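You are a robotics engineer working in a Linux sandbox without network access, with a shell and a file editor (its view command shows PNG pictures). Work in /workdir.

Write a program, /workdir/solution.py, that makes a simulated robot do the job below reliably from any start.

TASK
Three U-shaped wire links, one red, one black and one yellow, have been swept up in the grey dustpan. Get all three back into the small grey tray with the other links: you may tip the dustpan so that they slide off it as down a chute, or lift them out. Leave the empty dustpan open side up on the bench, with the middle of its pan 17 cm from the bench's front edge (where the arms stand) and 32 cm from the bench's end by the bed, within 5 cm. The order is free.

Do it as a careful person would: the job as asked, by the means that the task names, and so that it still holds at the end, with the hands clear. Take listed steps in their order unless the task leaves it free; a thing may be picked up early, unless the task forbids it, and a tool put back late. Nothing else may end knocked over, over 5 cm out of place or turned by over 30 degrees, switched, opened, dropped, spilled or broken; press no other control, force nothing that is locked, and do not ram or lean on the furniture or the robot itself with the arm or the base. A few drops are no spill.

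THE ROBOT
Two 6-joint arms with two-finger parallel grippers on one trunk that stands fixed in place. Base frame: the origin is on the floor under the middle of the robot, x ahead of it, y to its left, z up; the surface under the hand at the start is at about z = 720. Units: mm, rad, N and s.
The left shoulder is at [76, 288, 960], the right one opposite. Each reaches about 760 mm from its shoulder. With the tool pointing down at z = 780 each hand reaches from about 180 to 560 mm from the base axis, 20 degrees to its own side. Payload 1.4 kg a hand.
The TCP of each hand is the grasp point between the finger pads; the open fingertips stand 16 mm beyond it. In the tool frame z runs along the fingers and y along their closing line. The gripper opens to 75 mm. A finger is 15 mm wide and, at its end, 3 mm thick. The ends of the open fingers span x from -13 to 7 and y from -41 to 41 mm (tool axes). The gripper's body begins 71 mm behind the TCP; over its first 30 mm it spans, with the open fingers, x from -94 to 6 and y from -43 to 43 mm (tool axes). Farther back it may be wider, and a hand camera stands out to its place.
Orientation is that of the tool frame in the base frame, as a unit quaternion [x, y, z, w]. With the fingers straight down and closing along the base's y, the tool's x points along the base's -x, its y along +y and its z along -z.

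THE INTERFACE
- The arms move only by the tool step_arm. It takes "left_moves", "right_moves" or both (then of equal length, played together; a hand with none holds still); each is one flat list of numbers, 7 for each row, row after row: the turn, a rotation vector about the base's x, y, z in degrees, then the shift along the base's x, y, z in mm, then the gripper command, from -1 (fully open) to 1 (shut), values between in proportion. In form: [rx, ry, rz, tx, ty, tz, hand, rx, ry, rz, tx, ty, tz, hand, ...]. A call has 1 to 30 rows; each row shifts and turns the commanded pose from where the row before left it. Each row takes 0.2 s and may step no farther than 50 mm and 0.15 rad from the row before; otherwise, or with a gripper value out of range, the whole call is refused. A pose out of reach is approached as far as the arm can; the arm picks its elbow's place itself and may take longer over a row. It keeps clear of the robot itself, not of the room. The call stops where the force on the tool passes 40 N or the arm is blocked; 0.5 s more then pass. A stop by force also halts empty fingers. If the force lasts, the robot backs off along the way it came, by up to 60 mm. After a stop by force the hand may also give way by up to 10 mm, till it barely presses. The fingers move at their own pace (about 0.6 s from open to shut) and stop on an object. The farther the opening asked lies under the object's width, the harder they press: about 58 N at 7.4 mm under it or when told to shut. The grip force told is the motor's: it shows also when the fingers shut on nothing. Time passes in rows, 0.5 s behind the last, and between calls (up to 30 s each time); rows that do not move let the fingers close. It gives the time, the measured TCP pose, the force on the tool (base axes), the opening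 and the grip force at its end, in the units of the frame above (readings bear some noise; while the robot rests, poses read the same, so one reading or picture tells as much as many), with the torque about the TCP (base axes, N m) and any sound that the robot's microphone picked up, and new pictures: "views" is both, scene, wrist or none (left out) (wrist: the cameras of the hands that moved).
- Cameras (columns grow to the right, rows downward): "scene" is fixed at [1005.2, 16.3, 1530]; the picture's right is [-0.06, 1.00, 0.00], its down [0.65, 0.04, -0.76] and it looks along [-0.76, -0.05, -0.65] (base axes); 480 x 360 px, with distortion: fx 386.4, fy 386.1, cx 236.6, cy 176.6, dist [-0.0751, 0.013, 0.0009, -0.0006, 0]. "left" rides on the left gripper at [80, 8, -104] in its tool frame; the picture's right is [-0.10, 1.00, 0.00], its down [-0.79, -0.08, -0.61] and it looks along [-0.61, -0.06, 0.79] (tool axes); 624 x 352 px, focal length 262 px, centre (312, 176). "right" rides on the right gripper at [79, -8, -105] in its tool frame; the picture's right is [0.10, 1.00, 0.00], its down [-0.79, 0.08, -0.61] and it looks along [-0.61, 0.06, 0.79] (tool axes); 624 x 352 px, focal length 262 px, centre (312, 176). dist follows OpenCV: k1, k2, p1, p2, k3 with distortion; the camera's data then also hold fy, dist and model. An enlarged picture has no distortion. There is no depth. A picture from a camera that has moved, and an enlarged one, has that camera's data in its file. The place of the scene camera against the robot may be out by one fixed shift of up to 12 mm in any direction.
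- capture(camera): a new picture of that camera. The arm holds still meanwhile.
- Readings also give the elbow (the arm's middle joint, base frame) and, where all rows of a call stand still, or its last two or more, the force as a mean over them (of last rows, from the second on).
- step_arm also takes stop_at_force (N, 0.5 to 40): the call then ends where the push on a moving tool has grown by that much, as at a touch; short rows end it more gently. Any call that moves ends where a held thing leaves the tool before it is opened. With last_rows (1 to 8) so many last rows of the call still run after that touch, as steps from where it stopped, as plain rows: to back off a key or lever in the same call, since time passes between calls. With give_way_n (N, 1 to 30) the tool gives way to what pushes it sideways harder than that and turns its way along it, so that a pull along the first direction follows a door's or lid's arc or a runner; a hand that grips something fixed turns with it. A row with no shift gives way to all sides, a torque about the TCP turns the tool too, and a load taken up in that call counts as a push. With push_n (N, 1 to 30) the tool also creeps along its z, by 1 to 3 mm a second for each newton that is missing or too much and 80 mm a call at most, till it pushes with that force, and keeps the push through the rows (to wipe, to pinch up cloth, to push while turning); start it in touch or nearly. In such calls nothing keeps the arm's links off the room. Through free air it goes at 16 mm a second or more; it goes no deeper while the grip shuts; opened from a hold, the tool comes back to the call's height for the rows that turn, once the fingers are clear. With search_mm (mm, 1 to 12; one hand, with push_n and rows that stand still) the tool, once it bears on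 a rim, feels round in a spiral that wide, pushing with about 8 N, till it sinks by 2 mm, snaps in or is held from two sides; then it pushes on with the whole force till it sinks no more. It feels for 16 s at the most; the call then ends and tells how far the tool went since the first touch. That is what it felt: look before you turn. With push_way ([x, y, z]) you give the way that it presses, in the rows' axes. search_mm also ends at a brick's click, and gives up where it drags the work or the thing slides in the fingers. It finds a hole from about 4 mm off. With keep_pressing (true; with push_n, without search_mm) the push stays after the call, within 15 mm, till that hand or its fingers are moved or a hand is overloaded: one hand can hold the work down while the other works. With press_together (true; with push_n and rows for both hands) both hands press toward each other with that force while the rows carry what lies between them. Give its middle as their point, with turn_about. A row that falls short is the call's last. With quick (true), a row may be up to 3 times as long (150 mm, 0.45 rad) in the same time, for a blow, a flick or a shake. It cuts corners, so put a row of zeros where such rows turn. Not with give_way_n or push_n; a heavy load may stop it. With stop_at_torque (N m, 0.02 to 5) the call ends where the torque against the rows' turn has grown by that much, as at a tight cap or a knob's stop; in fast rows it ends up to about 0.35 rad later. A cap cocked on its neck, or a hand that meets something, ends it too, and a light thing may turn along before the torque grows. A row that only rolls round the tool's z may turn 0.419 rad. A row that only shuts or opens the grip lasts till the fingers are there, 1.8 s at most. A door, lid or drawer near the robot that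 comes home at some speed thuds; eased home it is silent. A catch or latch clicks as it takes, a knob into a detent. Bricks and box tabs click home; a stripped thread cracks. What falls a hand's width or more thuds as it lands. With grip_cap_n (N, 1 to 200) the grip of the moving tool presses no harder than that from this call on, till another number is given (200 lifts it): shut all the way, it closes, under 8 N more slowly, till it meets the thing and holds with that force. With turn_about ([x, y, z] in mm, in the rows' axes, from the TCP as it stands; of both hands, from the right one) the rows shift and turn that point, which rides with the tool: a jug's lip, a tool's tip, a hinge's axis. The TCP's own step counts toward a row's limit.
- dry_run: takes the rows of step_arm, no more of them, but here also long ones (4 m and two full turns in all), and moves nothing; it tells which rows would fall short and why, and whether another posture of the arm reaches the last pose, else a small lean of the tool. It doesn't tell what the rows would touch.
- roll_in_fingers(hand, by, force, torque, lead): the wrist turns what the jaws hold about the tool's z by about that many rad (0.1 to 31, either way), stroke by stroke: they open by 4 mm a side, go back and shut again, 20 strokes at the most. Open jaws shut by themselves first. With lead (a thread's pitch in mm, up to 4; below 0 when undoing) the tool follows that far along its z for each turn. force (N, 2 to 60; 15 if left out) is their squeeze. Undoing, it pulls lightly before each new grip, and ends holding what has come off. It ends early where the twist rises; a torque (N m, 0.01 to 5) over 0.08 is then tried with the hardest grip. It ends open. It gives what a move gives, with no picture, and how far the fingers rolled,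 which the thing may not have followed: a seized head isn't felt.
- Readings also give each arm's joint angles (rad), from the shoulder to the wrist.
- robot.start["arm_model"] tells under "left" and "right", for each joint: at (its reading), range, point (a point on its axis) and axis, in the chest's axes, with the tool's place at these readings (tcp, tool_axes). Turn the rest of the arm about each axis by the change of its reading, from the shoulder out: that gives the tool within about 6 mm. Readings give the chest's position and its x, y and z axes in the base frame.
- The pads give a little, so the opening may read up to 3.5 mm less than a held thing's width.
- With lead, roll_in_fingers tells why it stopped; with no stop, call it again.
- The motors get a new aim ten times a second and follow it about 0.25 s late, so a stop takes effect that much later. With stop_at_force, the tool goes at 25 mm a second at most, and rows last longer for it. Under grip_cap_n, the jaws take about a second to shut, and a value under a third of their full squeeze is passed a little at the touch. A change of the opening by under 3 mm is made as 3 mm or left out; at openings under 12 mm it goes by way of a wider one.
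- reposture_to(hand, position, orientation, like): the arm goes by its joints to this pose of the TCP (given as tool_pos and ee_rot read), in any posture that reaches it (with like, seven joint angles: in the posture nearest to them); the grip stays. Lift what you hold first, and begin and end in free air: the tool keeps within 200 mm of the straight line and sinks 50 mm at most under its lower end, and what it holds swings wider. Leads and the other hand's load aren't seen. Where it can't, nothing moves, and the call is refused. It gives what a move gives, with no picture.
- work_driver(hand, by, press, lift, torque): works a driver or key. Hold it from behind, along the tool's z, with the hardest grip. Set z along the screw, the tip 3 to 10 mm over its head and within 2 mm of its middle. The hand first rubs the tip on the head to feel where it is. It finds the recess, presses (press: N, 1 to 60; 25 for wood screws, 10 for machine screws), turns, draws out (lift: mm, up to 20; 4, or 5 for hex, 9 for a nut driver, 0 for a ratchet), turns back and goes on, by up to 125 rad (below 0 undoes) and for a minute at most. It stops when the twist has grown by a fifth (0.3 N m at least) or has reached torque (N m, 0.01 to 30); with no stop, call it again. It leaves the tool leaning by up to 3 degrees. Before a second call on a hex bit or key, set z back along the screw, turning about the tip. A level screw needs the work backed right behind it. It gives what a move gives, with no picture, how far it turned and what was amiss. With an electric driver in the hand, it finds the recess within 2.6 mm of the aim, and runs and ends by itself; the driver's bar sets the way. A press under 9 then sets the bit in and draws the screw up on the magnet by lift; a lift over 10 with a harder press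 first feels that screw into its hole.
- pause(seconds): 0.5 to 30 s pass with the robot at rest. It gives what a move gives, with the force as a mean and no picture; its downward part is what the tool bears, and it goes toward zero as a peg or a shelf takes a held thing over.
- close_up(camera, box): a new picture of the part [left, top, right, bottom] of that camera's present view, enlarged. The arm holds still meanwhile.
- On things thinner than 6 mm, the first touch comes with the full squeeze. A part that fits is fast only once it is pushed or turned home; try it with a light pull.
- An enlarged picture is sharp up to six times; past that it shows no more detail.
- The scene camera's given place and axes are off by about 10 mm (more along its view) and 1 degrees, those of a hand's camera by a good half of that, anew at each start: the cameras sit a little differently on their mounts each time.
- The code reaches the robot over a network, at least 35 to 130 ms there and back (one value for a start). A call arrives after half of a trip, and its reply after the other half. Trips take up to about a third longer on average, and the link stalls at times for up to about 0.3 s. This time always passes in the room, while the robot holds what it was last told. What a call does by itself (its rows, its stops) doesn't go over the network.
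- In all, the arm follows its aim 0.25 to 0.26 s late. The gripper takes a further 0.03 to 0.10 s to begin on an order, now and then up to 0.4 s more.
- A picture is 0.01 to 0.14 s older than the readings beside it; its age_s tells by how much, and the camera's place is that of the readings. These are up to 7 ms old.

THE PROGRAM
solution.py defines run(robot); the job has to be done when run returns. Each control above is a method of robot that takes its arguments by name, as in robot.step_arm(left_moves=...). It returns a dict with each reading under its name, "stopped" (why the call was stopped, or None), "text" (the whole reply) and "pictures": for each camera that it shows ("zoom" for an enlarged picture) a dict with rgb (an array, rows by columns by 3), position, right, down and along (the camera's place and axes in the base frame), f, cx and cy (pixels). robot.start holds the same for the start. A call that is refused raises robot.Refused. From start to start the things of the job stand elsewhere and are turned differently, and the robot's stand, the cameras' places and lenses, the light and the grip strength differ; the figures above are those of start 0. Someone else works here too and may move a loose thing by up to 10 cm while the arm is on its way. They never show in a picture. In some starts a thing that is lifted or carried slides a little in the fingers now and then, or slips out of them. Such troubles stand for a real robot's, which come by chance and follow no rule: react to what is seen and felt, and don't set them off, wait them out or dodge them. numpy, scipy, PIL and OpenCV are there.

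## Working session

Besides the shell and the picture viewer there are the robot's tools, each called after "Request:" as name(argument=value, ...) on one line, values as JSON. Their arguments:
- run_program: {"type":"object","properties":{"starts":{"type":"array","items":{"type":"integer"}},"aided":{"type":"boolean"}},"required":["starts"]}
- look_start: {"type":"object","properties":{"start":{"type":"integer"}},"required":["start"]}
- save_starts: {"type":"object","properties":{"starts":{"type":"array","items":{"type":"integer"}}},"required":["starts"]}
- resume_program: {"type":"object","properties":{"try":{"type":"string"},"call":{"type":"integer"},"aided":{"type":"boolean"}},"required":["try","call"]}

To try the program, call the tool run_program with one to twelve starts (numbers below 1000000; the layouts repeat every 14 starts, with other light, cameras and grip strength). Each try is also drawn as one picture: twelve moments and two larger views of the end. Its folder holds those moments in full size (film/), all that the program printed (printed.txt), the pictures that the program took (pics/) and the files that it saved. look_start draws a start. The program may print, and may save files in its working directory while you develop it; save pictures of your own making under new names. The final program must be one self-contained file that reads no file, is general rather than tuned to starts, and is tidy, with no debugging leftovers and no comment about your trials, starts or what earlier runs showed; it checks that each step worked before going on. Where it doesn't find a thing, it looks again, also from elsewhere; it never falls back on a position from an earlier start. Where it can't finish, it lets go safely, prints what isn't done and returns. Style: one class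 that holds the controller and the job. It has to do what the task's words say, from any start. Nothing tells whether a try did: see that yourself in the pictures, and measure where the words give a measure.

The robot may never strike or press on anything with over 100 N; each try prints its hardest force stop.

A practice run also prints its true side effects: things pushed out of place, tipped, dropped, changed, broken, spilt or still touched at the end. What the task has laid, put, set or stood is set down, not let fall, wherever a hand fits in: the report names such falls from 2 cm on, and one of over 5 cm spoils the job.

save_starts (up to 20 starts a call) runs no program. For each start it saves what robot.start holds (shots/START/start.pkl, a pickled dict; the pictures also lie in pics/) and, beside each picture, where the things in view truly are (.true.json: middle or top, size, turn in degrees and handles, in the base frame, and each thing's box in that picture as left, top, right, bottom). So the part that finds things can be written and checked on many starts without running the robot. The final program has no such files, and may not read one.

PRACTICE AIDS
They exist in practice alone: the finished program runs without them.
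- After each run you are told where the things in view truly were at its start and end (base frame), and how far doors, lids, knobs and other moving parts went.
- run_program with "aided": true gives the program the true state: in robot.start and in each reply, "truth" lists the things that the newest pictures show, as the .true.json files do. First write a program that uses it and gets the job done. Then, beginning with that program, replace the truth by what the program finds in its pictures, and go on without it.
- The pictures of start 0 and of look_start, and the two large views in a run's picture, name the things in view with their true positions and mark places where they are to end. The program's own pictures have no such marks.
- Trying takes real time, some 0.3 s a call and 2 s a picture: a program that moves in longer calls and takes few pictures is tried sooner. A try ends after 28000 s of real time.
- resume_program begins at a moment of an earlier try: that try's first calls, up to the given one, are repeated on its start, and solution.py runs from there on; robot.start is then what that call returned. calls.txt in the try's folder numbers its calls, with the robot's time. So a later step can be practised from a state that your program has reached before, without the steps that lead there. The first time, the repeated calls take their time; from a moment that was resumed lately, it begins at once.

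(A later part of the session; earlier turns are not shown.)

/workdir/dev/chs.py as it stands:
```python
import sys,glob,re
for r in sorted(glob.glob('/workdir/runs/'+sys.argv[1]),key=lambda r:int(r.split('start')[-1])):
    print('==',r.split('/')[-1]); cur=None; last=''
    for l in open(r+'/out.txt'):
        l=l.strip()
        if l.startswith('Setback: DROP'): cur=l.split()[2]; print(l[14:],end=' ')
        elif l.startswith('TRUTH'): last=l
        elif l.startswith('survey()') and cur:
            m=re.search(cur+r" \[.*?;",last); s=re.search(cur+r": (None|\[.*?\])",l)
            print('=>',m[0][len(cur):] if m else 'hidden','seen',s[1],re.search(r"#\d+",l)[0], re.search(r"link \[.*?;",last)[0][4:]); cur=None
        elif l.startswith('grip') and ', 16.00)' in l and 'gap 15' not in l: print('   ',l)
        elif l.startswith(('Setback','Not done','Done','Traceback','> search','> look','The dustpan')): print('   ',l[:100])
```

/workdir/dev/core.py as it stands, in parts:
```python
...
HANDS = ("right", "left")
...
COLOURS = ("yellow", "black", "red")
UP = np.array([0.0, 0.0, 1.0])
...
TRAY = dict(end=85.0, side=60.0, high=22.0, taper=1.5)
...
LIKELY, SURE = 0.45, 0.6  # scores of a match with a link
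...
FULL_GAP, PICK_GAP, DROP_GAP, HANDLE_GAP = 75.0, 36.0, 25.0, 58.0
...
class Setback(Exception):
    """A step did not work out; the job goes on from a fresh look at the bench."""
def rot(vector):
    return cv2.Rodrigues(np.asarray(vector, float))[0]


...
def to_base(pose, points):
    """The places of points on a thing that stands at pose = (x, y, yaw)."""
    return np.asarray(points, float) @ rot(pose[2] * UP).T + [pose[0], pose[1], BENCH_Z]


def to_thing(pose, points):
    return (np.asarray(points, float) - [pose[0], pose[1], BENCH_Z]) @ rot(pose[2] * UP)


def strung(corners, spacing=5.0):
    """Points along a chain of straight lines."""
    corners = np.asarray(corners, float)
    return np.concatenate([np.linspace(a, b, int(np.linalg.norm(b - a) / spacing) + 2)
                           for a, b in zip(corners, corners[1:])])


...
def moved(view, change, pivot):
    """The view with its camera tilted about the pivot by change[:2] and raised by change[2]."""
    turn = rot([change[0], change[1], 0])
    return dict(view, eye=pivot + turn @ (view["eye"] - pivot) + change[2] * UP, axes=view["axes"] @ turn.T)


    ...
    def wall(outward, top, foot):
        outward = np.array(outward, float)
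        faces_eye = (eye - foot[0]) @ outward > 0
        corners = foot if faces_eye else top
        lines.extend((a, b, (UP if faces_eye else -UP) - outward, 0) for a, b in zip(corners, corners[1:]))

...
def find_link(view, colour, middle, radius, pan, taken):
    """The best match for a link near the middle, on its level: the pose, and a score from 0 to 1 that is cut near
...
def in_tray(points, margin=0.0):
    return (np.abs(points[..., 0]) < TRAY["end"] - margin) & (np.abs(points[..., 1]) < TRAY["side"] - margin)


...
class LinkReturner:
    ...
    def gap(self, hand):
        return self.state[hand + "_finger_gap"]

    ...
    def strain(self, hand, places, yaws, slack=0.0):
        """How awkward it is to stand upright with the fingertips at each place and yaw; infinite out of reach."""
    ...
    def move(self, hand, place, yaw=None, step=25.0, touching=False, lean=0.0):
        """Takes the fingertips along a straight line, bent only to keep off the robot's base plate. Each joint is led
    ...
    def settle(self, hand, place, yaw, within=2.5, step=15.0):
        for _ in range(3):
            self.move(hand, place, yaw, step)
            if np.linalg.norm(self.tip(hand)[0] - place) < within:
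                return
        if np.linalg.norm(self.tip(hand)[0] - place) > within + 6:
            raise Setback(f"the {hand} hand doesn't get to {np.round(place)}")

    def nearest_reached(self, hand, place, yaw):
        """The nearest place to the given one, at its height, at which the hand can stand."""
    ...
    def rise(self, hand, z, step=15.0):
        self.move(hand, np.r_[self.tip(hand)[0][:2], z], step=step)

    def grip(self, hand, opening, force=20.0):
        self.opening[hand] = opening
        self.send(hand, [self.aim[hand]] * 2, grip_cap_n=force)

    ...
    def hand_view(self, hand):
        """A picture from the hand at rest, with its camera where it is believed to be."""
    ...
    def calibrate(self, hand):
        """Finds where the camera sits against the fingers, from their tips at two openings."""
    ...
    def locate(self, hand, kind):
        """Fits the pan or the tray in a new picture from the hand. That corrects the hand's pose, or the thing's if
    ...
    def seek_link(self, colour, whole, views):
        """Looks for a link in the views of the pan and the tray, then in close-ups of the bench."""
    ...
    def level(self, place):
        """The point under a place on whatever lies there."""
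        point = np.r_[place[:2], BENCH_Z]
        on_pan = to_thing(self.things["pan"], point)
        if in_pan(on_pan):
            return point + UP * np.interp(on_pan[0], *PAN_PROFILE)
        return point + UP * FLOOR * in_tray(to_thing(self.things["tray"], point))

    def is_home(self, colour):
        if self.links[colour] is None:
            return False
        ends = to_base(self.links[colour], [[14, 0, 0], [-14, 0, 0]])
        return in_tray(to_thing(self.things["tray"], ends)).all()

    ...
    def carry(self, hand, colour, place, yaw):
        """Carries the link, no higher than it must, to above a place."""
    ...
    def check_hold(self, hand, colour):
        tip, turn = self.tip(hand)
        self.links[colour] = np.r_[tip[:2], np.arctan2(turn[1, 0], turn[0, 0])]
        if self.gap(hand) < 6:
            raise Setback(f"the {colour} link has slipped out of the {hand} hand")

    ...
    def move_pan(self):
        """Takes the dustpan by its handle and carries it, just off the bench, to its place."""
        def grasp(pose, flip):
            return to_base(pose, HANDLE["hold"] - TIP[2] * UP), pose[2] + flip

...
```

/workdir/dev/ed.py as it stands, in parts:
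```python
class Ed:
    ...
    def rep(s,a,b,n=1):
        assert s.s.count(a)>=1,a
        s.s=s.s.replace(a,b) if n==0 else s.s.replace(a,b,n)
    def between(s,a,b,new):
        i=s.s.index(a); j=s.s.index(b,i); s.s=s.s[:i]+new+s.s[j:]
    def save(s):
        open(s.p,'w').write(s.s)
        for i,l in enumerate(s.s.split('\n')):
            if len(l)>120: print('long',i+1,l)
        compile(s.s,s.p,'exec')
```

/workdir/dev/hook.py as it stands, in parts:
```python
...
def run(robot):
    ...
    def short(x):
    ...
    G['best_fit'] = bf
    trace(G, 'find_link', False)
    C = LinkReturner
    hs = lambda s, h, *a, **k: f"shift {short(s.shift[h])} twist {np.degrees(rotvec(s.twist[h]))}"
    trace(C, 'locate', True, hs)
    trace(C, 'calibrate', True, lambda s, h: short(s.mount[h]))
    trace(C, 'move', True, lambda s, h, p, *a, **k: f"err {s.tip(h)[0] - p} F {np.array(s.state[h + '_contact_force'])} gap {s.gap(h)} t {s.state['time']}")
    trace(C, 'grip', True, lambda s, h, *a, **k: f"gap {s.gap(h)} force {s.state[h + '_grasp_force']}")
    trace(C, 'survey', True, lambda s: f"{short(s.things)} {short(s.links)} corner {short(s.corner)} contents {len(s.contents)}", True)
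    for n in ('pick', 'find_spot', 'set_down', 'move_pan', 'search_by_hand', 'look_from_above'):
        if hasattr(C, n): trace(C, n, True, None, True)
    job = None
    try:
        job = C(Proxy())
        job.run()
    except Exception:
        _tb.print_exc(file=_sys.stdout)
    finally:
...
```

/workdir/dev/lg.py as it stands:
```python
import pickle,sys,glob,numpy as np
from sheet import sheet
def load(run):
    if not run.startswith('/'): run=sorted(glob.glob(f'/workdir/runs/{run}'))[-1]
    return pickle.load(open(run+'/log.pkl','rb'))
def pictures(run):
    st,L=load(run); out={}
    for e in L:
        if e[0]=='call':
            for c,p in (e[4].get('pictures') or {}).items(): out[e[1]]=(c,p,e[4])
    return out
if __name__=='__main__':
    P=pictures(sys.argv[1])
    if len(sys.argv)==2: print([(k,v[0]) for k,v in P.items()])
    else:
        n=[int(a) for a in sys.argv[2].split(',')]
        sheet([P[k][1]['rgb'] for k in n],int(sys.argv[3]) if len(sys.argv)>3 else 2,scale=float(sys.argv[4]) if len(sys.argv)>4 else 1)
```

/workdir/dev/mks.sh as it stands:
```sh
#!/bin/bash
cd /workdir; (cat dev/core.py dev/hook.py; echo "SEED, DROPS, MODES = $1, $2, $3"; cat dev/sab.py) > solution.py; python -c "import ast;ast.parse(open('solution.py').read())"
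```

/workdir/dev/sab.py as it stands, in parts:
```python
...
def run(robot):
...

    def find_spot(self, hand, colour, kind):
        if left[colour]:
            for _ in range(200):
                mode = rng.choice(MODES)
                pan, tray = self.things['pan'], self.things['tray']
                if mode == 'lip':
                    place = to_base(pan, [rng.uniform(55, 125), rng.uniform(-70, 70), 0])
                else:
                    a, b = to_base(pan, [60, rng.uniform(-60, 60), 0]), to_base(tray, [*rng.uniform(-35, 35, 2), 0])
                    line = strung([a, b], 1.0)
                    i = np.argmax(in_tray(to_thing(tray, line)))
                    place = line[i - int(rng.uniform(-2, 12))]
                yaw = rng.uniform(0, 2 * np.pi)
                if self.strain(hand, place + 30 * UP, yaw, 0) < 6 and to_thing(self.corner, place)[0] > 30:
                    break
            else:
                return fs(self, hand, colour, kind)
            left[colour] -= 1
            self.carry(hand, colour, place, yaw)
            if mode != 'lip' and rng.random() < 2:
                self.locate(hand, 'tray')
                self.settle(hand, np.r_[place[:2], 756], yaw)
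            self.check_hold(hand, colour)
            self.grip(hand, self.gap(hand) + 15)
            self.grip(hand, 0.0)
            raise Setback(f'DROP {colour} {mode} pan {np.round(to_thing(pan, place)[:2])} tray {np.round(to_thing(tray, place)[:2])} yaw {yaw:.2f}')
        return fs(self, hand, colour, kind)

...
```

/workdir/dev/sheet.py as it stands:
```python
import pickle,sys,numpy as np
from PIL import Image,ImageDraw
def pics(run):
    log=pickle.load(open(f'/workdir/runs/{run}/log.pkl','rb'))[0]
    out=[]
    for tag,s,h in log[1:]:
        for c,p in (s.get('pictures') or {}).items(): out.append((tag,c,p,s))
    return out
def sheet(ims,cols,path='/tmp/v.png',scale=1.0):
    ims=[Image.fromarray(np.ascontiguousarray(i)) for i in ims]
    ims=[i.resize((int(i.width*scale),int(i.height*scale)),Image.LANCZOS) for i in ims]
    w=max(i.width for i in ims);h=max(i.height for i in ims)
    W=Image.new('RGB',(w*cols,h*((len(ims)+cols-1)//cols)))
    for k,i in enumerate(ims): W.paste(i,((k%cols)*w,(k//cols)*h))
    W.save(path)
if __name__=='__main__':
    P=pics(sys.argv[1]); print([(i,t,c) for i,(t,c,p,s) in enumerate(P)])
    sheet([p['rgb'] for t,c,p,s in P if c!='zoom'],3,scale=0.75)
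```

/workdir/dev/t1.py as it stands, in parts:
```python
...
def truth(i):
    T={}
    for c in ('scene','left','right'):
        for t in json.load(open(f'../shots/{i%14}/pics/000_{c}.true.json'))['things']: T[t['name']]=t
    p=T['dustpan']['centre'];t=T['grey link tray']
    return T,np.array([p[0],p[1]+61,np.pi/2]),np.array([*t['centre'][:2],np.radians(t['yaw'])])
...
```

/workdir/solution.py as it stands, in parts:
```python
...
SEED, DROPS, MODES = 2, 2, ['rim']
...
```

View /tmp/v.png

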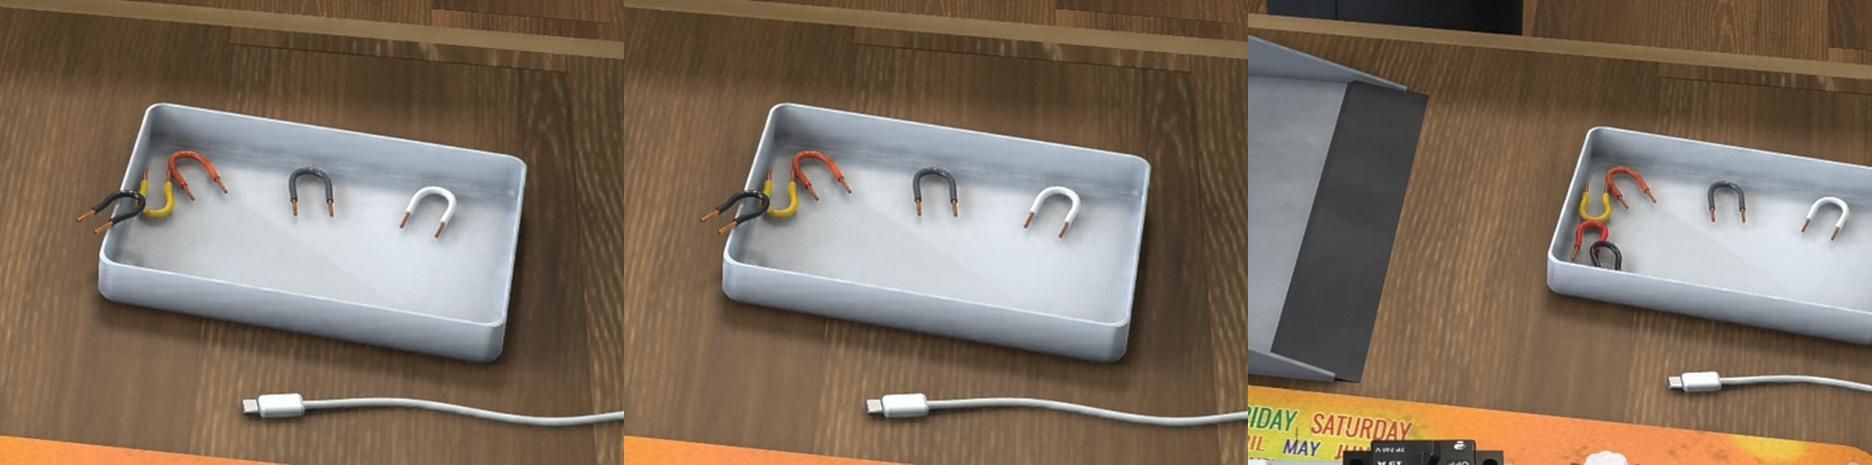

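```bash
cd /workdir/dev && python - <<'EOF'
from ed import Ed
e=Ed()
e.rep('''    eye = to_thing(tray, view["eye"])
    at_rim = points + (eye - points) * (TRAY["high"] - points[..., 2:]) / (eye[2] - points[..., 2:])
    labels, _ = ndimage.label(odd & usable & in_tray(points, 7) & in_tray(at_rim, 6))
    sizes = np.bincount(labels.ravel())
    return points[(labels > 0) & (sizes[labels] >= 10)][::3]
''','''    labels, _ = ndimage.label(odd & usable & in_tray(points, 7) & in_tray(at_rim(view, tray, points), 6))
    sizes = np.bincount(labels.ravel())
    return points[(labels > 0) & (sizes[labels] >= 10)][::3]


def at_rim(view, tray, points):
    """Where the lines of sight to these points, in the tray's frame, pass the height of its rim."""
    eye = to_thing(tray, view["eye"])
    return points + (eye - points) * (TRAY["high"] - points[..., 2:]) / (eye[2] - points[..., 2:])
''')
e.rep('''        self.last_seen = {}
''','''        self.last_seen = {}
        self.dropped = set()  # the links that lie as they have fallen
        self.perches = {}  # for those that may rest on the tray's rim: where, in its frame
''')
e.rep('''            self.links[colour] = self.seek_link(colour, whole, views)
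        for colour in COLOURS:
''','''            self.links[colour] = self.seek_link(colour, whole, views)
        self.find_perches(whole)
        for colour in COLOURS:
''')
e.rep('''    def search_by_hand(self, colour):
''','''    def find_perches(self, view):
        """Notes the dropped links whose line of sight meets the tray's rim."""
        tray, self.perches = self.things["tray"], {}
        for colour in COLOURS:
            if colour in self.dropped and self.links[colour] is not None:
                point = at_rim(view, tray, to_thing(tray, self.level(self.links[colour])))
                if in_tray(point, -6) and not in_tray(point, 8):
                    self.perches[colour] = point

    def search_by_hand(self, colour):
''')
e.rep('''        if self.links[colour] is None:
            return False
        ends =''','''        if self.links[colour] is None or colour in self.perches:
            return False
        ends =''')
e.rep('''        if self.gap(hand) < 6:
            raise Setback(f"the {colour} link has slipped''','''        if self.gap(hand) < 6:
            self.dropped.add(colour)
            raise Setback(f"the {colour} link has slipped''')
e.rep('''        self.failures[colour, hand] -= 1
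''','''        self.failures[colour, hand] -= 1
        self.dropped.discard(colour)
''')
e.rep('''    def pan_goal(self):
''','''    def hover(self, hand, kind, place, yaw, heights):
        """Comes down over a place by the pan or the tray, and checks at each height that this hasn't been moved.
        Gives the last view."""
        self.calibrate(hand)
        before = self.things[kind]
        for height in heights:
            self.move(hand, self.nearest_reached(hand, place + height * UP, yaw), yaw, step=32)
            view, found = self.locate(hand, kind)
            if not found or self.things[kind] is not before:
                raise Setback(f"the {kind} isn't where it was seen")
        self.settle(hand, place + heights[-1] * UP, yaw, within=4)
        return view

    def tip_in(self, colour):
        """Looks whether a link rests on the tray's rim, and if so pushes it in with fingers that stop at the wall."""
        tray, point = self.things["tray"], self.perches[colour]
        beyond = np.abs(point[:2]) - [TRAY["end"], TRAY["side"]]
        outward = np.sign(point[beyond.argmax()]) * rot(tray[2] * UP)[:, beyond.argmax()]
        perch = to_base(tray, point)
        start, end = (perch + (distance - beyond.max()) * outward - 7 * UP for distance in (28, 5))
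        cost, hand, yaw = min((self.strain(hand, start, yaw, 14), hand, yaw) for hand in HANDS
                              for yaw in np.arctan2(outward[1], outward[0]) + np.array([-0.5, 0.5]) * np.pi)
        if not np.isfinite(cost):
            raise Setback(f"no hand reaches the {colour} link at the tray's rim")
        view = self.hover(hand, "tray", start, yaw, (90, 30))
        link, score = find_link(view, colour, perch, 10, self.things["pan"], np.empty((0, 2)))
        if score < LIKELY or np.linalg.norm(link[:2] - perch[:2]) > 11:
            self.dropped.remove(colour)
            return
        print(f"The {hand} hand pushes the {colour} link off the rim into the tray.")
        self.grip(hand, 0.0)
        self.settle(hand, start, yaw)
        self.move(hand, end, yaw, step=4, touching=True)
        self.move(hand, start, yaw)

    def pan_goal(self):
''')
e.between('''        self.calibrate(hand)
        self.opening[hand] = HANDLE_GAP
''','''        self.settle(hand, place, yaw, within=3.5, step=12)
''','''        self.calibrate(hand)
        self.opening[hand] = HANDLE_GAP
        place, yaw = grasp(self.things["pan"], flip)
        self.hover(hand, "pan", place, yaw, (100, 42))
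''')
e.rep('''        self.calibrate(hand)
        before = self.things[kind]
        for height''','''        before = self.things[kind]
        for height''')
e.rep('''        view = self.hover(hand, "tray", start, yaw, (90, 30))
''','''        self.calibrate(hand)
        self.opening[hand] = FULL_GAP
        view = self.hover(hand, "tray", start, yaw, (90, 30))
''')
e.rep('''        away = [colour for colour in COLOURS if self.links[colour] is not None and not self.is_home(colour)]
''','''        away = [colour for colour in COLOURS
                if self.links[colour] is not None and not self.is_home(colour) and colour not in self.perches]
''')
e.rep('''            self.move_pan()
            return True
''','''            self.move_pan()
            return True
        if self.perches:
            self.tip_in(min(self.perches))
            return True
''')
e.save()
EOF
cat ed.py; sed -n '/def move_pan/,/def left_to_do/p' core.py; python -c "
from scipy.spatial import KDTree; import numpy as np
print(KDTree(np.empty((0,2))).query(np.zeros((2,2,2)),distance_upper_bound=10))"
```

```text
class Ed:
    def __init__(s,p='/workdir/dev/core.py'): s.p=p; s.s=open(p).read()
    def rep(s,a,b,n=1):
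        assert s.s.count(a)>=1,a
        s.s=s.s.replace(a,b) if n==0 else s.s.replace(a,b,n)
    def between(s,a,b,new):
        i=s.s.index(a); j=s.s.index(b,i); s.s=s.s[:i]+new+s.s[j:]
    def save(s):
        open(s.p,'w').write(s.s)
        for i,l in enumerate(s.s.split('\n')):
            if len(l)>120: print('long',i+1,l)
        compile(s.s,s.p,'exec')
    def move_pan(self):
        """Takes the dustpan by its handle and carries it, just off the bench, to its place."""
        def grasp(pose, flip):
            return to_base(pose, HANDLE["hold"] - TIP[2] * UP), pose[2] + flip

        print("The dustpan goes to its place.")
        ends = self.things["pan"], self.pan_goal()
        cost, hand, flip = min((sum(self.strain(hand, *grasp(pose, flip), 14) for pose in ends) + flip, hand, flip)
                               for hand in HANDS for flip in (0, np.pi))
        if not np.isfinite(cost):
            raise Setback("no hand reaches the dustpan's handle")
        self.calibrate(hand)
        self.opening[hand] = HANDLE_GAP
        place, yaw = grasp(self.things["pan"], flip)
        self.hover(hand, "pan", place, yaw, (100, 42))
        self.settle(hand, place, yaw, within=3.5, step=12)
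        self.grip(hand, 0.0, 35.0)
        if not 16 < self.gap(hand) < 30:
            raise Setback(f"the {hand} hand has missed the dustpan's handle")
        goal, yaw = grasp(self.pan_goal(), flip)
        try:
            self.move(hand, place + 7 * UP, step=5, touching=True)
            self.move(hand, goal + 7 * UP, yaw, step=12, touching=True)
        finally:
            if self.gap(hand) > 10:
                self.move(hand, np.r_[self.tip(hand)[0][:2], goal[2]], step=5, touching=True)
            self.grip(hand, HANDLE_GAP)

    def left_to_do(self):
(array([[inf, inf],
       [inf, inf]]), array([[0, 0],
       [0, 0]]))
```

```bash
cd /workdir/dev && python - <<'EOF'
from ed import Ed
e=Ed()
e.rep('''        self.opening[hand] = FULL_GAP
        view = self.hover(hand, "tray"''','''        self.opening[hand] = 0.0
        view = self.hover(hand, "tray"''')
e.rep('''        self.grip(hand, 0.0)
        self.settle(hand, start, yaw)
''','''        self.settle(hand, start, yaw)
''')
e.save()
e=Ed('/workdir/dev/sab.py')
e.rep('''    def find_spot(self, hand, colour, kind):
        if left[colour]:
''','''    def truth(self):
        T = self.robot.capture(camera='scene').get('truth', [])
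        T = T['things'] if isinstance(T, dict) else T
        return {t['name'].split()[1]: t for t in T if t['name'].startswith('narrow') or t['name'] == 'grey link tray'}

    def perch(self, hand, colour):
        pan, tray = self.things['pan'], self.things['tray']
        for _ in range(300):
            a, b = to_base(pan, [60, rng.uniform(-60, 60), 0]), to_base(tray, [*rng.uniform(-45, 45, 2), 0])
            line = strung([a, b], 0.3)
            place = line[np.argmax(in_tray(to_thing(tray, line), 1))]
            local = to_thing(tray, place)
            axis = np.argmax(np.abs(local[:2]) - [85, 60])
            out = np.sign(local[axis]) * rot(tray[2] * UP)[:, axis]
            yaw = np.arctan2(out[1], out[0]) + rng.choice([0, np.pi]) + rng.uniform(-0.7, 0.7)
            if self.strain(hand, place + 30 * UP, yaw, 0) < 6 and abs(local[1 - axis]) < [45, 70][axis]:
                break
        else:
            return
        left[colour] -= 1
        self.carry(hand, colour, place, yaw)
        self.locate(hand, 'tray')
        goal = np.r_[place[:2], 746]
        for _ in range(7):
            self.move(hand, goal, yaw, step=5, touching=True)
            self.check_hold(hand, colour)
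            self.hand_view(hand)
            T = self.state.get('truth', []); T = T['things'] if isinstance(T, dict) else T
            T = {t['name'].split()[1]: t for t in T if t['name'].startswith('narrow') or t['name'] == 'grey link tray'}
            if colour not in T or 'link' not in T: break
            l = to_thing((*T['link']['centre'][:2], np.radians(T['link']['yaw'])), T[colour]['centre'])
            err = abs(l[axis]) - ([85, 60][axis] - 1)
            print('perch err', err, l)
            if abs(err) < 0.8 and l[2] < 25.5: break
            goal = goal - 0.8 * err * out - UP * max(l[2] - 24, 0) * 0.7
        self.grip(hand, self.gap(hand) + 15)
        self.rise(hand, 775)
        self.grip(hand, 0.0)
        self.dropped.add(colour)
        raise Setback(f'DROP {colour} perch tray {np.round(local[:2])} yaw {yaw:.2f}')

    def find_spot(self, hand, colour, kind):
        if left[colour] and MODES == ['perch']:
            if kind == 'tray': perch(self, hand, colour)
        elif left[colour]:
''')
e.rep('''            self.grip(hand, 0.0)
            raise Setback(f'DROP {colour} {mode}''','''            self.grip(hand, 0.0)
            self.dropped.add(colour)
            raise Setback(f'DROP {colour} {mode}''')
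e.save()
e=Ed('/workdir/dev/hook.py')
e.rep("'move_pan', 'search","'move_pan', 'tip_in', 'search")
e.rep('''contents {len(s.contents)}"''','''contents {len(s.contents)} perches {short(s.perches)}"''')
e.save()
e=Ed('/workdir/dev/chs.py')
e.rep("'The dustpan')","'The dustpan','> tip_in','The left hand pushes','The right hand pushes')")
e.save()
EOF
./mks.sh 3 2 "['perch']"
```

```text
long 7     rng = np.random.default_rng(int(abs(robot.start['left_tool_pos'][0] * 1000 + robot.start['right_tool_pos'][1] * 10)) + SEED)
long 80             raise Setback(f'DROP {colour} {mode} pan {np.round(to_thing(pan, place)[:2])} tray {np.round(to_thing(tray, place)[:2])} yaw {yaw:.2f}')
long 87         print('TRUTH', ' '.join(f"{t['name'].split()[1]} {[int(v) for v in t['centre']]} y{t['yaw']:.0f} t{t['tilt']};" for t in T if t['name'].startswith('narrow') or t['name'] == 'grey link tray'))
long 26                     print('   !!', ncall[0], r.get('stopped'), [l for l in r['text'].split('\n') if 'sound' in l or 'reach' in l])
long 56             print(' ' * depth[0] + f'{name}{short(shown)} -> {short(r)}' + (' ' + after(*a, **k) if after else '') + f' #{ncall[0]}' + (f' cpu {t:.1f}' if t > 1 else ''))
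long 91     trace(C, 'move', True, lambda s, h, p, *a, **k: f"err {s.tip(h)[0] - p} F {np.array(s.state[h + '_contact_force'])} gap {s.gap(h)} t {s.state['time']}")
long 93     trace(C, 'survey', True, lambda s: f"{short(s.things)} {short(s.links)} corner {short(s.corner)} contents {len(s.contents)} perches {short(s.perches)}", True)
long 106         print(''.join(l for l in open('out.txt') if l.startswith(('Done', 'Not done', 'Traceback')))[-500:], 'calls', ncall[0], 'time', job.state['time'] if job else None)
long 10             print('=>',m[0][len(cur):] if m else 'hidden','seen',s[1],re.search(r"#\d+",l)[0], re.search(r"link \[.*?;",last)[0][4:]); cur=None
long 12         elif l.startswith(('Setback','Not done','Done','Traceback','> search','> look','The dustpan','> tip_in','The left hand pushes','The right hand pushes')): print('   ',l[:100])
```

Request:
run_program(starts=[5,7,9], aided=true)

```text
start 5: the program ran to its end; ended at 402 s after 203 calls; force stops 0; side effects: none; picture: runs/017_start5/film.png
truly, at the start (base frame, mm): narrow red wire link middle [400.0, -74.0, 725.0], turned -90.0 degrees; grey link tray middle [350.0, 225.0, 731.0], turned -96.0 degrees; narrow black wire link middle [350.0, -54.0, 725.0], turned -90.0 degrees; narrow yellow wire link middle [300.0, -74.0, 725.0], turned -90.0 degrees; dustpan middle [350.0, -118.0, 752.0], turned 90.0 degrees; bench front top [300.0, 50.0, 720.0], turned -90.0 degrees; wide orange wire link middle [313.0, 170.0, 725.0], turned 29.0 degrees; wide grey wire link middle [317.0, 222.0, 725.0], turned 6.0 degrees; wide white wire link middle [323.0, 274.0, 725.0], turned -17.0 degrees; charging cable plug middle [458.0, 211.0, 723.0], turned -78.0 degrees; breaker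 lever middle [588.0, 101.0, 779.0], turned to -22.0 degrees (shut -22.0, open 22.0); 8 cm straight yellow wire middle [570.0, -185.0, 732.0]; yellow feed lead middle [626.0, 113.0, 780.0]; green rocker switch middle [600.0, 9.0, 765.0], turned to -8.0 degrees (shut -8.0, open 8.0); white charging cable middle [451.0, 399.0, 749.0]; 8 cm gently bent dark blue wire middle [614.0, -181.0, 731.0]
truly, at the end (base frame, mm): narrow red wire link middle [352.0, 162.0, 730.0], turned -142.0 degrees; grey link tray middle [354.0, 222.0, 731.0], turned -95.0 degrees; narrow black wire link middle [340.0, 152.0, 728.0], turned -21.0 degrees; narrow yellow wire link middle [338.0, 160.0, 725.0], turned -174.0 degrees; dustpan middle [334.0, -240.0, 752.0], turned 90.0 degrees; bench front top [300.0, 50.0, 720.0], turned -90.0 degrees; wide white wire link middle [326.0, 271.0, 725.0], turned -16.0 degrees; wide grey wire link middle [321.0, 219.0, 725.0], turned 7.0 degrees; wide orange wire link middle [315.0, 171.0, 725.0], turned 36.0 degrees; white charging cable middle [451.0, 399.0, 749.0]; charging cable plug middle [458.0, 211.0, 723.0], turned -78.0 degrees; white charger middle [490.0, 519.0, 771.0], turned -77.0 degrees; pink plastic scrap middle [508.0, 468.0, 722.0], turned -30.0 degrees; empty blister pack middle [553.0, 392.0, 725.0], turned -28.0 degrees; power strip middle [478.0, 572.0, 735.0], turned -77.0 degrees; black plug middle [471.0, 601.0, 759.0], turned -77.0 degrees
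truly, parts that move: breaker lever turns from -22 (shut) to 22 (open) degrees: -22 at the start, -22 to -22 on the way, -22 at the end; green rocker switch turns from -8 (shut) to 8 (open) degrees: -8 at the start, -8 to -8 on the way, -8 at the end; long-nose pliers handle turns from 0 (shut) to 32 (open) degrees: 4 at the start, 4 to 4 on the way, 4 at the end; combination pliers handle turns from 0 (shut) to 32 (open) degrees: 0 at the start, 0 to 0 on the way, 0 at the end
Done: the three links lie in the tray and the dustpan stands in its place.
 calls 203 time 401.9

start 7: the program ran to its end; ended at 584 s after 291 calls; force stops 0; side effects: none; picture: runs/017_start7/film.png
truly, at the start (base frame, mm): narrow red wire link middle [400.0, -24.0, 725.0], turned -90.0 degrees; grey link tray middle [332.0, 282.0, 731.0], turned 9.0 degrees; narrow black wire link middle [350.0, -4.0, 725.0], turned -90.0 degrees; narrow yellow wire link middle [300.0, -24.0, 725.0], turned -90.0 degrees; dustpan middle [350.0, -68.0, 752.0], turned 90.0 degrees; bench front top [300.0, 100.0, 720.0], turned -90.0 degrees; wide white wire link middle [291.0, 243.0, 725.0], turned 88.0 degrees; wide grey wire link middle [343.0, 251.0, 725.0], turned 111.0 degrees; wide orange wire link middle [395.0, 260.0, 725.0], turned 134.0 degrees; charging cable plug middle [458.0, 261.0, 723.0], turned -78.0 degrees; breaker lever middle [588.0, 151.0, 779.0], turned to -22.0 degrees (shut -22.0, open 22.0); 8 cm straight yellow wire middle [570.0, -135.0, 732.0]; green rocker switch middle [600.0, 59.0, 765.0], turned to -8.0 degrees (shut -8.0, open 8.0); yellow feed lead middle [626.0, 163.0, 780.0]; red switch lead middle [608.0, 88.0, 752.0]; 8 cm gently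 bent dark blue wire middle [614.0, -131.0, 731.0]
truly, at the end (base frame, mm): narrow red wire link middle [326.0, 230.0, 737.0], turned -23.0 degrees; grey link tray middle [341.0, 287.0, 731.0], turned 9.0 degrees; narrow black wire link middle [367.0, 236.0, 740.0], turned -82.0 degrees; narrow yellow wire link middle [361.0, 227.0, 727.0], turned -171.0 degrees; dustpan middle [337.0, -186.0, 752.0], turned 91.0 degrees; bench front top [300.0, 100.0, 720.0], turned -90.0 degrees; wide white wire link middle [300.0, 247.0, 725.0], turned 88.0 degrees; wide grey wire link middle [352.0, 256.0, 725.0], turned 111.0 degrees; wide orange wire link middle [403.0, 265.0, 725.0], turned 134.0 degrees; charging cable plug middle [458.0, 261.0, 723.0], turned -78.0 degrees; white charging cable middle [451.0, 449.0, 749.0]; feed lead breaker end middle [575.0, 184.0, 755.0], turned -82.0 degrees; empty blister pack middle [553.0, 442.0, 725.0], turned -28.0 degrees; white charger middle [490.0, 569.0, 771.0], turned -77.0 degrees; breaker lever middle [588.0, 151.0, 779.0], turned to -22.0 degrees (shut -22.0, open 22.0); large cross-head screwdriver middle [671.0, -284.0, 733.0], turned 2.0 degrees
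truly, parts that move: breaker lever turns from -22 (shut) to 22 (open) degrees: -22 at the start, -22 to -22 on the way, -22 at the end; green rocker switch turns from -8 (shut) to 8 (open) degrees: -8 at the start, -8 to -8 on the way, -8 at the end; long-nose pliers handle turns from 0 (shut) to 32 (open) degrees: 4 at the start, 4 to 4 on the way, 4 at the end; combination pliers handle turns from 0 (shut) to 32 (open) degrees: 0 at the start, 0 to 0 on the way, 0 at the end
Not done: the yellow link isn't found; the black link isn't in the tray; the red link isn't in the tray.
 calls 291 time 584.2

start 9: the program ran to its end; ended at 685 s after 332 calls; force stops 0; side effects: none; picture: runs/017_start9/film.png
truly, at the start (base frame, mm): narrow red wire link middle [450.0, -74.0, 725.0], turned -90.0 degrees; grey link tray middle [313.0, 254.0, 731.0], turned 110.0 degrees; narrow black wire link middle [400.0, -54.0, 725.0], turned -90.0 degrees; narrow yellow wire link middle [350.0, -74.0, 725.0], turned -90.0 degrees; dustpan middle [400.0, -118.0, 752.0], turned 90.0 degrees; bench front top [350.0, 50.0, 720.0], turned -90.0 degrees; wide white wire link middle [360.0, 222.0, 725.0], turned -171.0 degrees; wide grey wire link middle [341.0, 271.0, 725.0], turned -148.0 degrees; wide orange wire link middle [322.0, 320.0, 725.0], turned -125.0 degrees; charging cable plug middle [508.0, 211.0, 723.0], turned -78.0 degrees; 8 cm straight yellow wire middle [620.0, -185.0, 732.0]; 8 cm gently bent dark blue wire middle [664.0, -181.0, 731.0]; breaker lever middle [638.0, 101.0, 779.0], turned to -22.0 degrees (shut -22.0, open 22.0); green rocker switch middle [650.0, 9.0, 765.0], turned to -8.0 degrees (shut -8.0, open 8.0);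 7 cm J-shaped black wire middle [698.0, -163.0, 735.0]; 5 cm straight red wire middle [695.0, -139.0, 731.0]
truly, at the end (base frame, mm): narrow red wire link middle [364.0, 175.0, 736.0], turned 82.0 degrees; grey link tray middle [317.0, 252.0, 731.0], turned 112.0 degrees; narrow black wire link middle [339.0, 168.0, 727.0], turned 22.0 degrees; narrow yellow wire link middle [365.0, 199.0, 732.0], turned -68.0 degrees; dustpan middle [389.0, -230.0, 752.0], turned 91.0 degrees; bench front top [350.0, 50.0, 720.0], turned -90.0 degrees; wide orange wire link middle [324.0, 318.0, 725.0], turned -124.0 degrees; wide grey wire link middle [344.0, 270.0, 725.0], turned -147.0 degrees; wide white wire link middle [363.0, 223.0, 725.0], turned -174.0 degrees; white charging cable middle [501.0, 399.0, 749.0]; charging cable plug middle [508.0, 211.0, 723.0], turned -78.0 degrees; white charger middle [540.0, 519.0, 771.0], turned -77.0 degrees; pink plastic scrap middle [558.0, 468.0, 722.0], turned -30.0 degrees; black lamp cord middle [346.0, 651.0, 738.0]; right bench drawer middle [443.0, -179.0, 618.0], slid to 0.0 (shut 0.0, open 340.0); empty blister pack middle [603.0, 392.0, 725.0], turned -28.0 degrees
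truly, parts that move: breaker lever turns from -22 (shut) to 22 (open) degrees: -22 at the start, -22 to -22 on the way, -22 at the end; green rocker switch turns from -8 (shut) to 8 (open) degrees: -8 at the start, -8 to -8 on the way, -8 at the end; right bench drawer slides from 0 (shut) to 340 (open) mm: 0 at the start, 0 to 0 on the way, 0 at the end; left bench drawer slides from 0 (shut) to 340 (open) mm: 0 at the start, 0 to 0 on the way, 0 at the end; long-nose pliers handle turns from 0 (shut) to 32 (open) degrees: 4 at the start, 4 to 4 on the way, 4 at the end; power strip switch turns from -10 (shut) to 10 (open) degrees: 10 at the start, 10 to 10 on the way, 10 at the end; combination pliers handle turns from 0 (shut) to 32 (open) degrees: 0 at the start, 0 to 0 on the way, 0 at the end
Not done: the black link isn't found; the red link isn't found.
 calls 332 time 684.7
```

```bash
cd /workdir/dev && python chs.py '017_*'; for s in 7 9; do echo == $s; grep -E "TRUTH|^survey|^The|Setback|> tip_in|> search" ../runs/017_start$s/out.txt | cut -c1-260 | sed -E 's/survey\(\) -> None \{pan: \[[^]]*\], //; s/corner \[[^]]*\]//' | tail -32; done
```

```text
== 017_start5
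yellow perch tray [-84. -20.] yaw -1.63. =>  [333, 157, 725] y-169 t180; seen [339.0 144.4 0.209] #42  [350, 225, 731] y-96 t0;
black perch tray [-84.  16.] yaw -1.44.     > search_by_hand(black) #69
=>  [332, 151, 736] y-46 t54; seen [336.7 134.5 2.253] #73  [350, 225, 731] y-96 t0;
    > search_by_hand(black) #104
    Setback: the left hand doesn't see the black link.
    > search_by_hand(black) #118
red perch tray [-84.   5.] yaw -2.17.     > search_by_hand(yellow) #149
    > search_by_hand(black) #152
=>  [352, 162, 730] y-142 t15; seen [359.0 151.8 3.656] #173  [354, 222, 731] y-95 t0;
    The dustpan goes to its place.
    > search_by_hand(yellow) #194
    > search_by_hand(black) #197
    Done: the three links lie in the tray and the dustpan stands in its place.
== 017_start7
yellow perch tray [ 23. -59.] yaw 1.29. =>  [380, 215, 721] y10 t180; seen [377.5 223.6 3.279] #39  [328, 284, 731] y8 t0;
    grip(left, 0.00, 16.00) -> None gap 32.8 force 12.8 #48
yellow perch tray [ 17. -59.] yaw 1.18. =>  [356, 226, 743] y158 t180; seen [329.6 236.6 5.929] #68  [334, 281, 731] y8 t0;
black perch tray [  4. -59.] yaw -1.69.     > search_by_hand(black) #103
=>  [347, 228, 745] y-97 t15; seen [342.7 232.8 1.474] #122  [339, 288, 731] y9 t0;
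red perch tray [-32. -59.] yaw -1.49.     > search_by_hand(black) #147
    > search_by_hand(red) #150
=>  [318, 230, 739] y-52 t63; seen [315.6 232.0 2.168] #154  [339, 288, 731] y9 t0;
    grip(left, 0.00, 16.00) -> None gap 0.0 force 36.2 #162
    Setback: the left hand has missed the black link.
    > search_by_hand(yellow) #173
    > search_by_hand(red) #193
black perch tray [ 16. -59.] yaw -1.40.     > search_by_hand(yellow) #230
    > search_by_hand(black) #250
    > search_by_hand(red) #253
=>  [367, 236, 740] y-82 t66; seen [364.8 235.8 1.925] #257  [341, 287, 731] y9 t0;
    The dustpan goes to its place.
    > search_by_hand(black) #284
    > search_by_hand(red) #287
    Not done: the yellow link isn't found; the black link isn't in the tray; the red link isn't in the t
== 017_start9
yellow perch tray [-84. -25.] yaw -1.18.     > search_by_hand(yellow) #67
=>  [365, 189, 740] y-67 t66; seen [361.2 161.6 1.786] #71  [313, 254, 731] y110 t0;
    > search_by_hand(yellow) #92
black perch tray [-84.  10.] yaw 1.51.     > search_by_hand(yellow) #126
=>  [336, 160, 721] y28 t180; seen [337.2 143.5 3.615] #130  [313, 254, 731] y110 t0;
    grip(left, 0.00, 16.00) -> None gap 33.1 force 13.0 #139
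black perch tray [-84.  26.] yaw -1.02.     > search_by_hand(yellow) #163
    > search_by_hand(black) #166
=>  [338, 170, 727] y25 t90; seen None #187  [313, 254, 731] y110 t0;
    > search_by_hand(yellow) #211
    > search_by_hand(black) #214
red perch tray [-84. -20.] yaw 1.31.     > search_by_hand(red) #269
=>  [364, 175, 736] y82 t72; seen None #290  [317, 252, 731] y112 t0;
    The dustpan goes to its place.
    > search_by_hand(red) #311
    Not done: the black link isn't found; the red link isn't found.
== 7
Setback: DROP yellow perch tray [ 17. -59.] yaw 1.18.
TRUTH red [400, -24, 725] y-90 t0; link [334, 281, 731] y8 t0; black [350, -4, 725] y-90 t0; yellow [356, 226, 743] y158 t180;
tray: [328.6 289.6 0.137]} {yellow: [329.6 236.6 5.929], black: [343.1 9.7 1.550], red: [394.1 -11.3 1.568]}  contents 583 perches {yellow: [14.6 -57.0 22.0]} #68 cpu 3.2
The left hand takes the black link to the tray.
Setback: DROP black perch tray [  4. -59.] yaw -1.69.
 > search_by_hand(black) #103
TRUTH red [400, -24, 725] y-90 t0; link [339, 288, 731] y9 t0; black [347, 228, 745] y-97 t15; yellow [362, 234, 743] y159 t180;
tray: [333.6 296.5 0.143]} {yellow: [334.6 244.5 5.964], black: [342.7 232.8 1.474], red: [394.0 -11.3 1.570]}  contents 625 perches {yellow: [14.2 -56.3 22.0]} #122 cpu 8.5
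The left hand takes the red link to the tray.
Setback: DROP red perch tray [-32. -59.] yaw -1.49.
 > search_by_hand(black) #147
 > search_by_hand(red) #150
TRUTH red [318, 230, 739] y-52 t63; link [339, 288, 731] y9 t0; black [347, 228, 745] y-97 t15; yellow [362, 234, 743] y159 t180;
tray: [333.6 296.4 0.144]} {yellow: [334.6 244.4 5.963], black: [343.7 229.8 1.463], red: [315.6 232.0 2.168]}  contents 647 perches {yellow: [14.2 -56.3 22.0]} #154 cpu 5.6
The left hand takes the black link to the tray.
Setback: the left hand has missed the black link.
 > search_by_hand(yellow) #173
 > search_by_hand(red) #193
TRUTH red [326, 230, 737] y-24 t64; link [341, 287, 731] y9 t0; black [357, 190, 721] y-68 t0; yellow [361, 227, 727] y-171 t90;
tray: [335.1 295.5 0.150]} {yellow: None, black: [357.1 200.5 1.987], red: [322.6 235.0 2.595]}  contents 589 perches {} #197 cpu 7.2
The left hand takes the black link to the tray.
Setback: DROP black perch tray [ 16. -59.] yaw -1.40.
 > search_by_hand(yellow) #230
 > search_by_hand(black) #250
 > search_by_hand(red) #253
TRUTH red [326, 230, 737] y-23 t64; link [341, 287, 731] y9 t0; black [367, 236, 740] y-82 t66; yellow [361, 227, 727] y-171 t90;
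tray: [335.1 295.6 0.150]} {yellow: None, black: [364.8 235.8 1.925], red: [322.7 235.1 2.561]}  contents 614 perches {} #257 cpu 9.8
The dustpan goes to its place.
 > search_by_hand(black) #284
 > search_by_hand(red) #287
TRUTH red [326, 230, 737] y-23 t64; link [341, 287, 731] y9 t0; black [367, 236, 740] y-82 t66; yellow [361, 227, 727] y-171 t90;
tray: [335.1 295.6 0.150]} {yellow: None, black: [363.8 235.8 1.829], red: [322.7 235.1 2.578]}  contents 612 perches {} #291 cpu 6.6
== 9
 > search_by_hand(yellow) #67
TRUTH red [449, -74, 725] y-90 t0; link [313, 254, 731] y110 t0; black [399, -54, 725] y-90 t0; yellow [365, 189, 740] y-67 t66;
tray: [307.2 235.5 1.940]} {yellow: [361.2 161.6 1.786], black: [398.1 -68.7 1.583], red: [449.1 -88.7 1.590]}  contents 266 perches {} #71 cpu 4.3
The right hand takes the black link to the other.
 > search_by_hand(yellow) #92
TRUTH red [449, -74, 725] y-90 t0; link [313, 254, 731] y110 t0; black [338, -19, 726] y-91 t0; yellow [365, 189, 740] y-67 t66;
tray: [307.2 235.5 1.941]} {yellow: [361.2 161.6 1.789], black: [335.2 -33.7 1.577], red: [448.2 -88.7 1.566]}  contents 265 perches {} #96 cpu 4.0
The left hand takes the black link to the tray.
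Setback: DROP black perch tray [-84.  10.] yaw 1.51.
 > search_by_hand(yellow) #126
TRUTH red [448, -73, 725] y-90 t0; link [313, 254, 731] y110 t0; black [336, 160, 721] y28 t180; yellow [365, 189, 740] y-67 t66;
tray: [307.2 235.5 1.941]} {yellow: [361.2 161.6 1.856], black: [337.2 143.5 3.615], red: [447.9 -88.6 1.566]}  contents 264 perches {} #130 cpu 3.6
The left hand takes the black link to the tray.
Setback: DROP black perch tray [-84.  26.] yaw -1.02.
 > search_by_hand(yellow) #163
 > search_by_hand(black) #166
TRUTH red [448, -73, 725] y-90 t0; link [313, 254, 731] y110 t0; black [338, 170, 727] y25 t90; yellow [364, 189, 740] y-68 t66;
tray: [306.9 235.9 1.939]} {yellow: [360.2 161.6 1.775], black: None, red: [447.8 -88.6 1.565]}  contents 258 perches {} #187 cpu 9.5
The right hand takes the red link to the other.
 > search_by_hand(yellow) #211
 > search_by_hand(black) #214
TRUTH red [355, -23, 726] y-108 t0; link [313, 254, 731] y110 t0; black [338, 170, 727] y25 t90; yellow [364, 189, 740] y-68 t66;
tray: [306.9 235.9 1.939]} {yellow: [360.2 162.6 1.804], black: None, red: [352.3 -37.9 1.256]}  contents 263 perches {} #235 cpu 9.3
The left hand takes the red link to the tray.
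Setback: DROP red perch tray [-84. -20.] yaw 1.31.
 > search_by_hand(red) #269
TRUTH red [364, 175, 736] y82 t72; link [317, 252, 731] y112 t0; black [339, 168, 727] y22 t90; yellow [365, 199, 732] y-68 t26;
tray: [311.2 235.2 1.960]} {yellow: [352.2 179.2 1.343], black: None, red: None}  contents 372 perches {} #290 cpu 7.7
The dustpan goes to its place.
 > search_by_hand(red) #311
TRUTH red [364, 175, 736] y82 t72; link [317, 252, 731] y112 t0; black [339, 168, 727] y22 t90; yellow [365, 199, 732] y-68 t26;
tray: [311.2 235.2 1.959]} {yellow: [352.2 179.2 1.342], black: None, red: None}  contents 366 perches {} #332 cpu 8.2
```

```bash
cd /workdir/dev && python - <<'EOF'
from lg import *
from PIL import Image
ims=[]
for run,ns in (('017_start7',(68,154,291)),('017_start9',(71,187,332))):
    P=pictures(run); st,L=load(run)
    for n in ns:
        ks=[e[1] for e in L if e[0]=='best_fit' and e[2][1]=='tray' and e[1]<=n and P.get(e[1],(0,))[0]=='zoom']
        ims.append(P[ks[-1]][1]['rgb'])
sheet(ims,3,scale=1.3)
EOF
```

```text
(no output)
```

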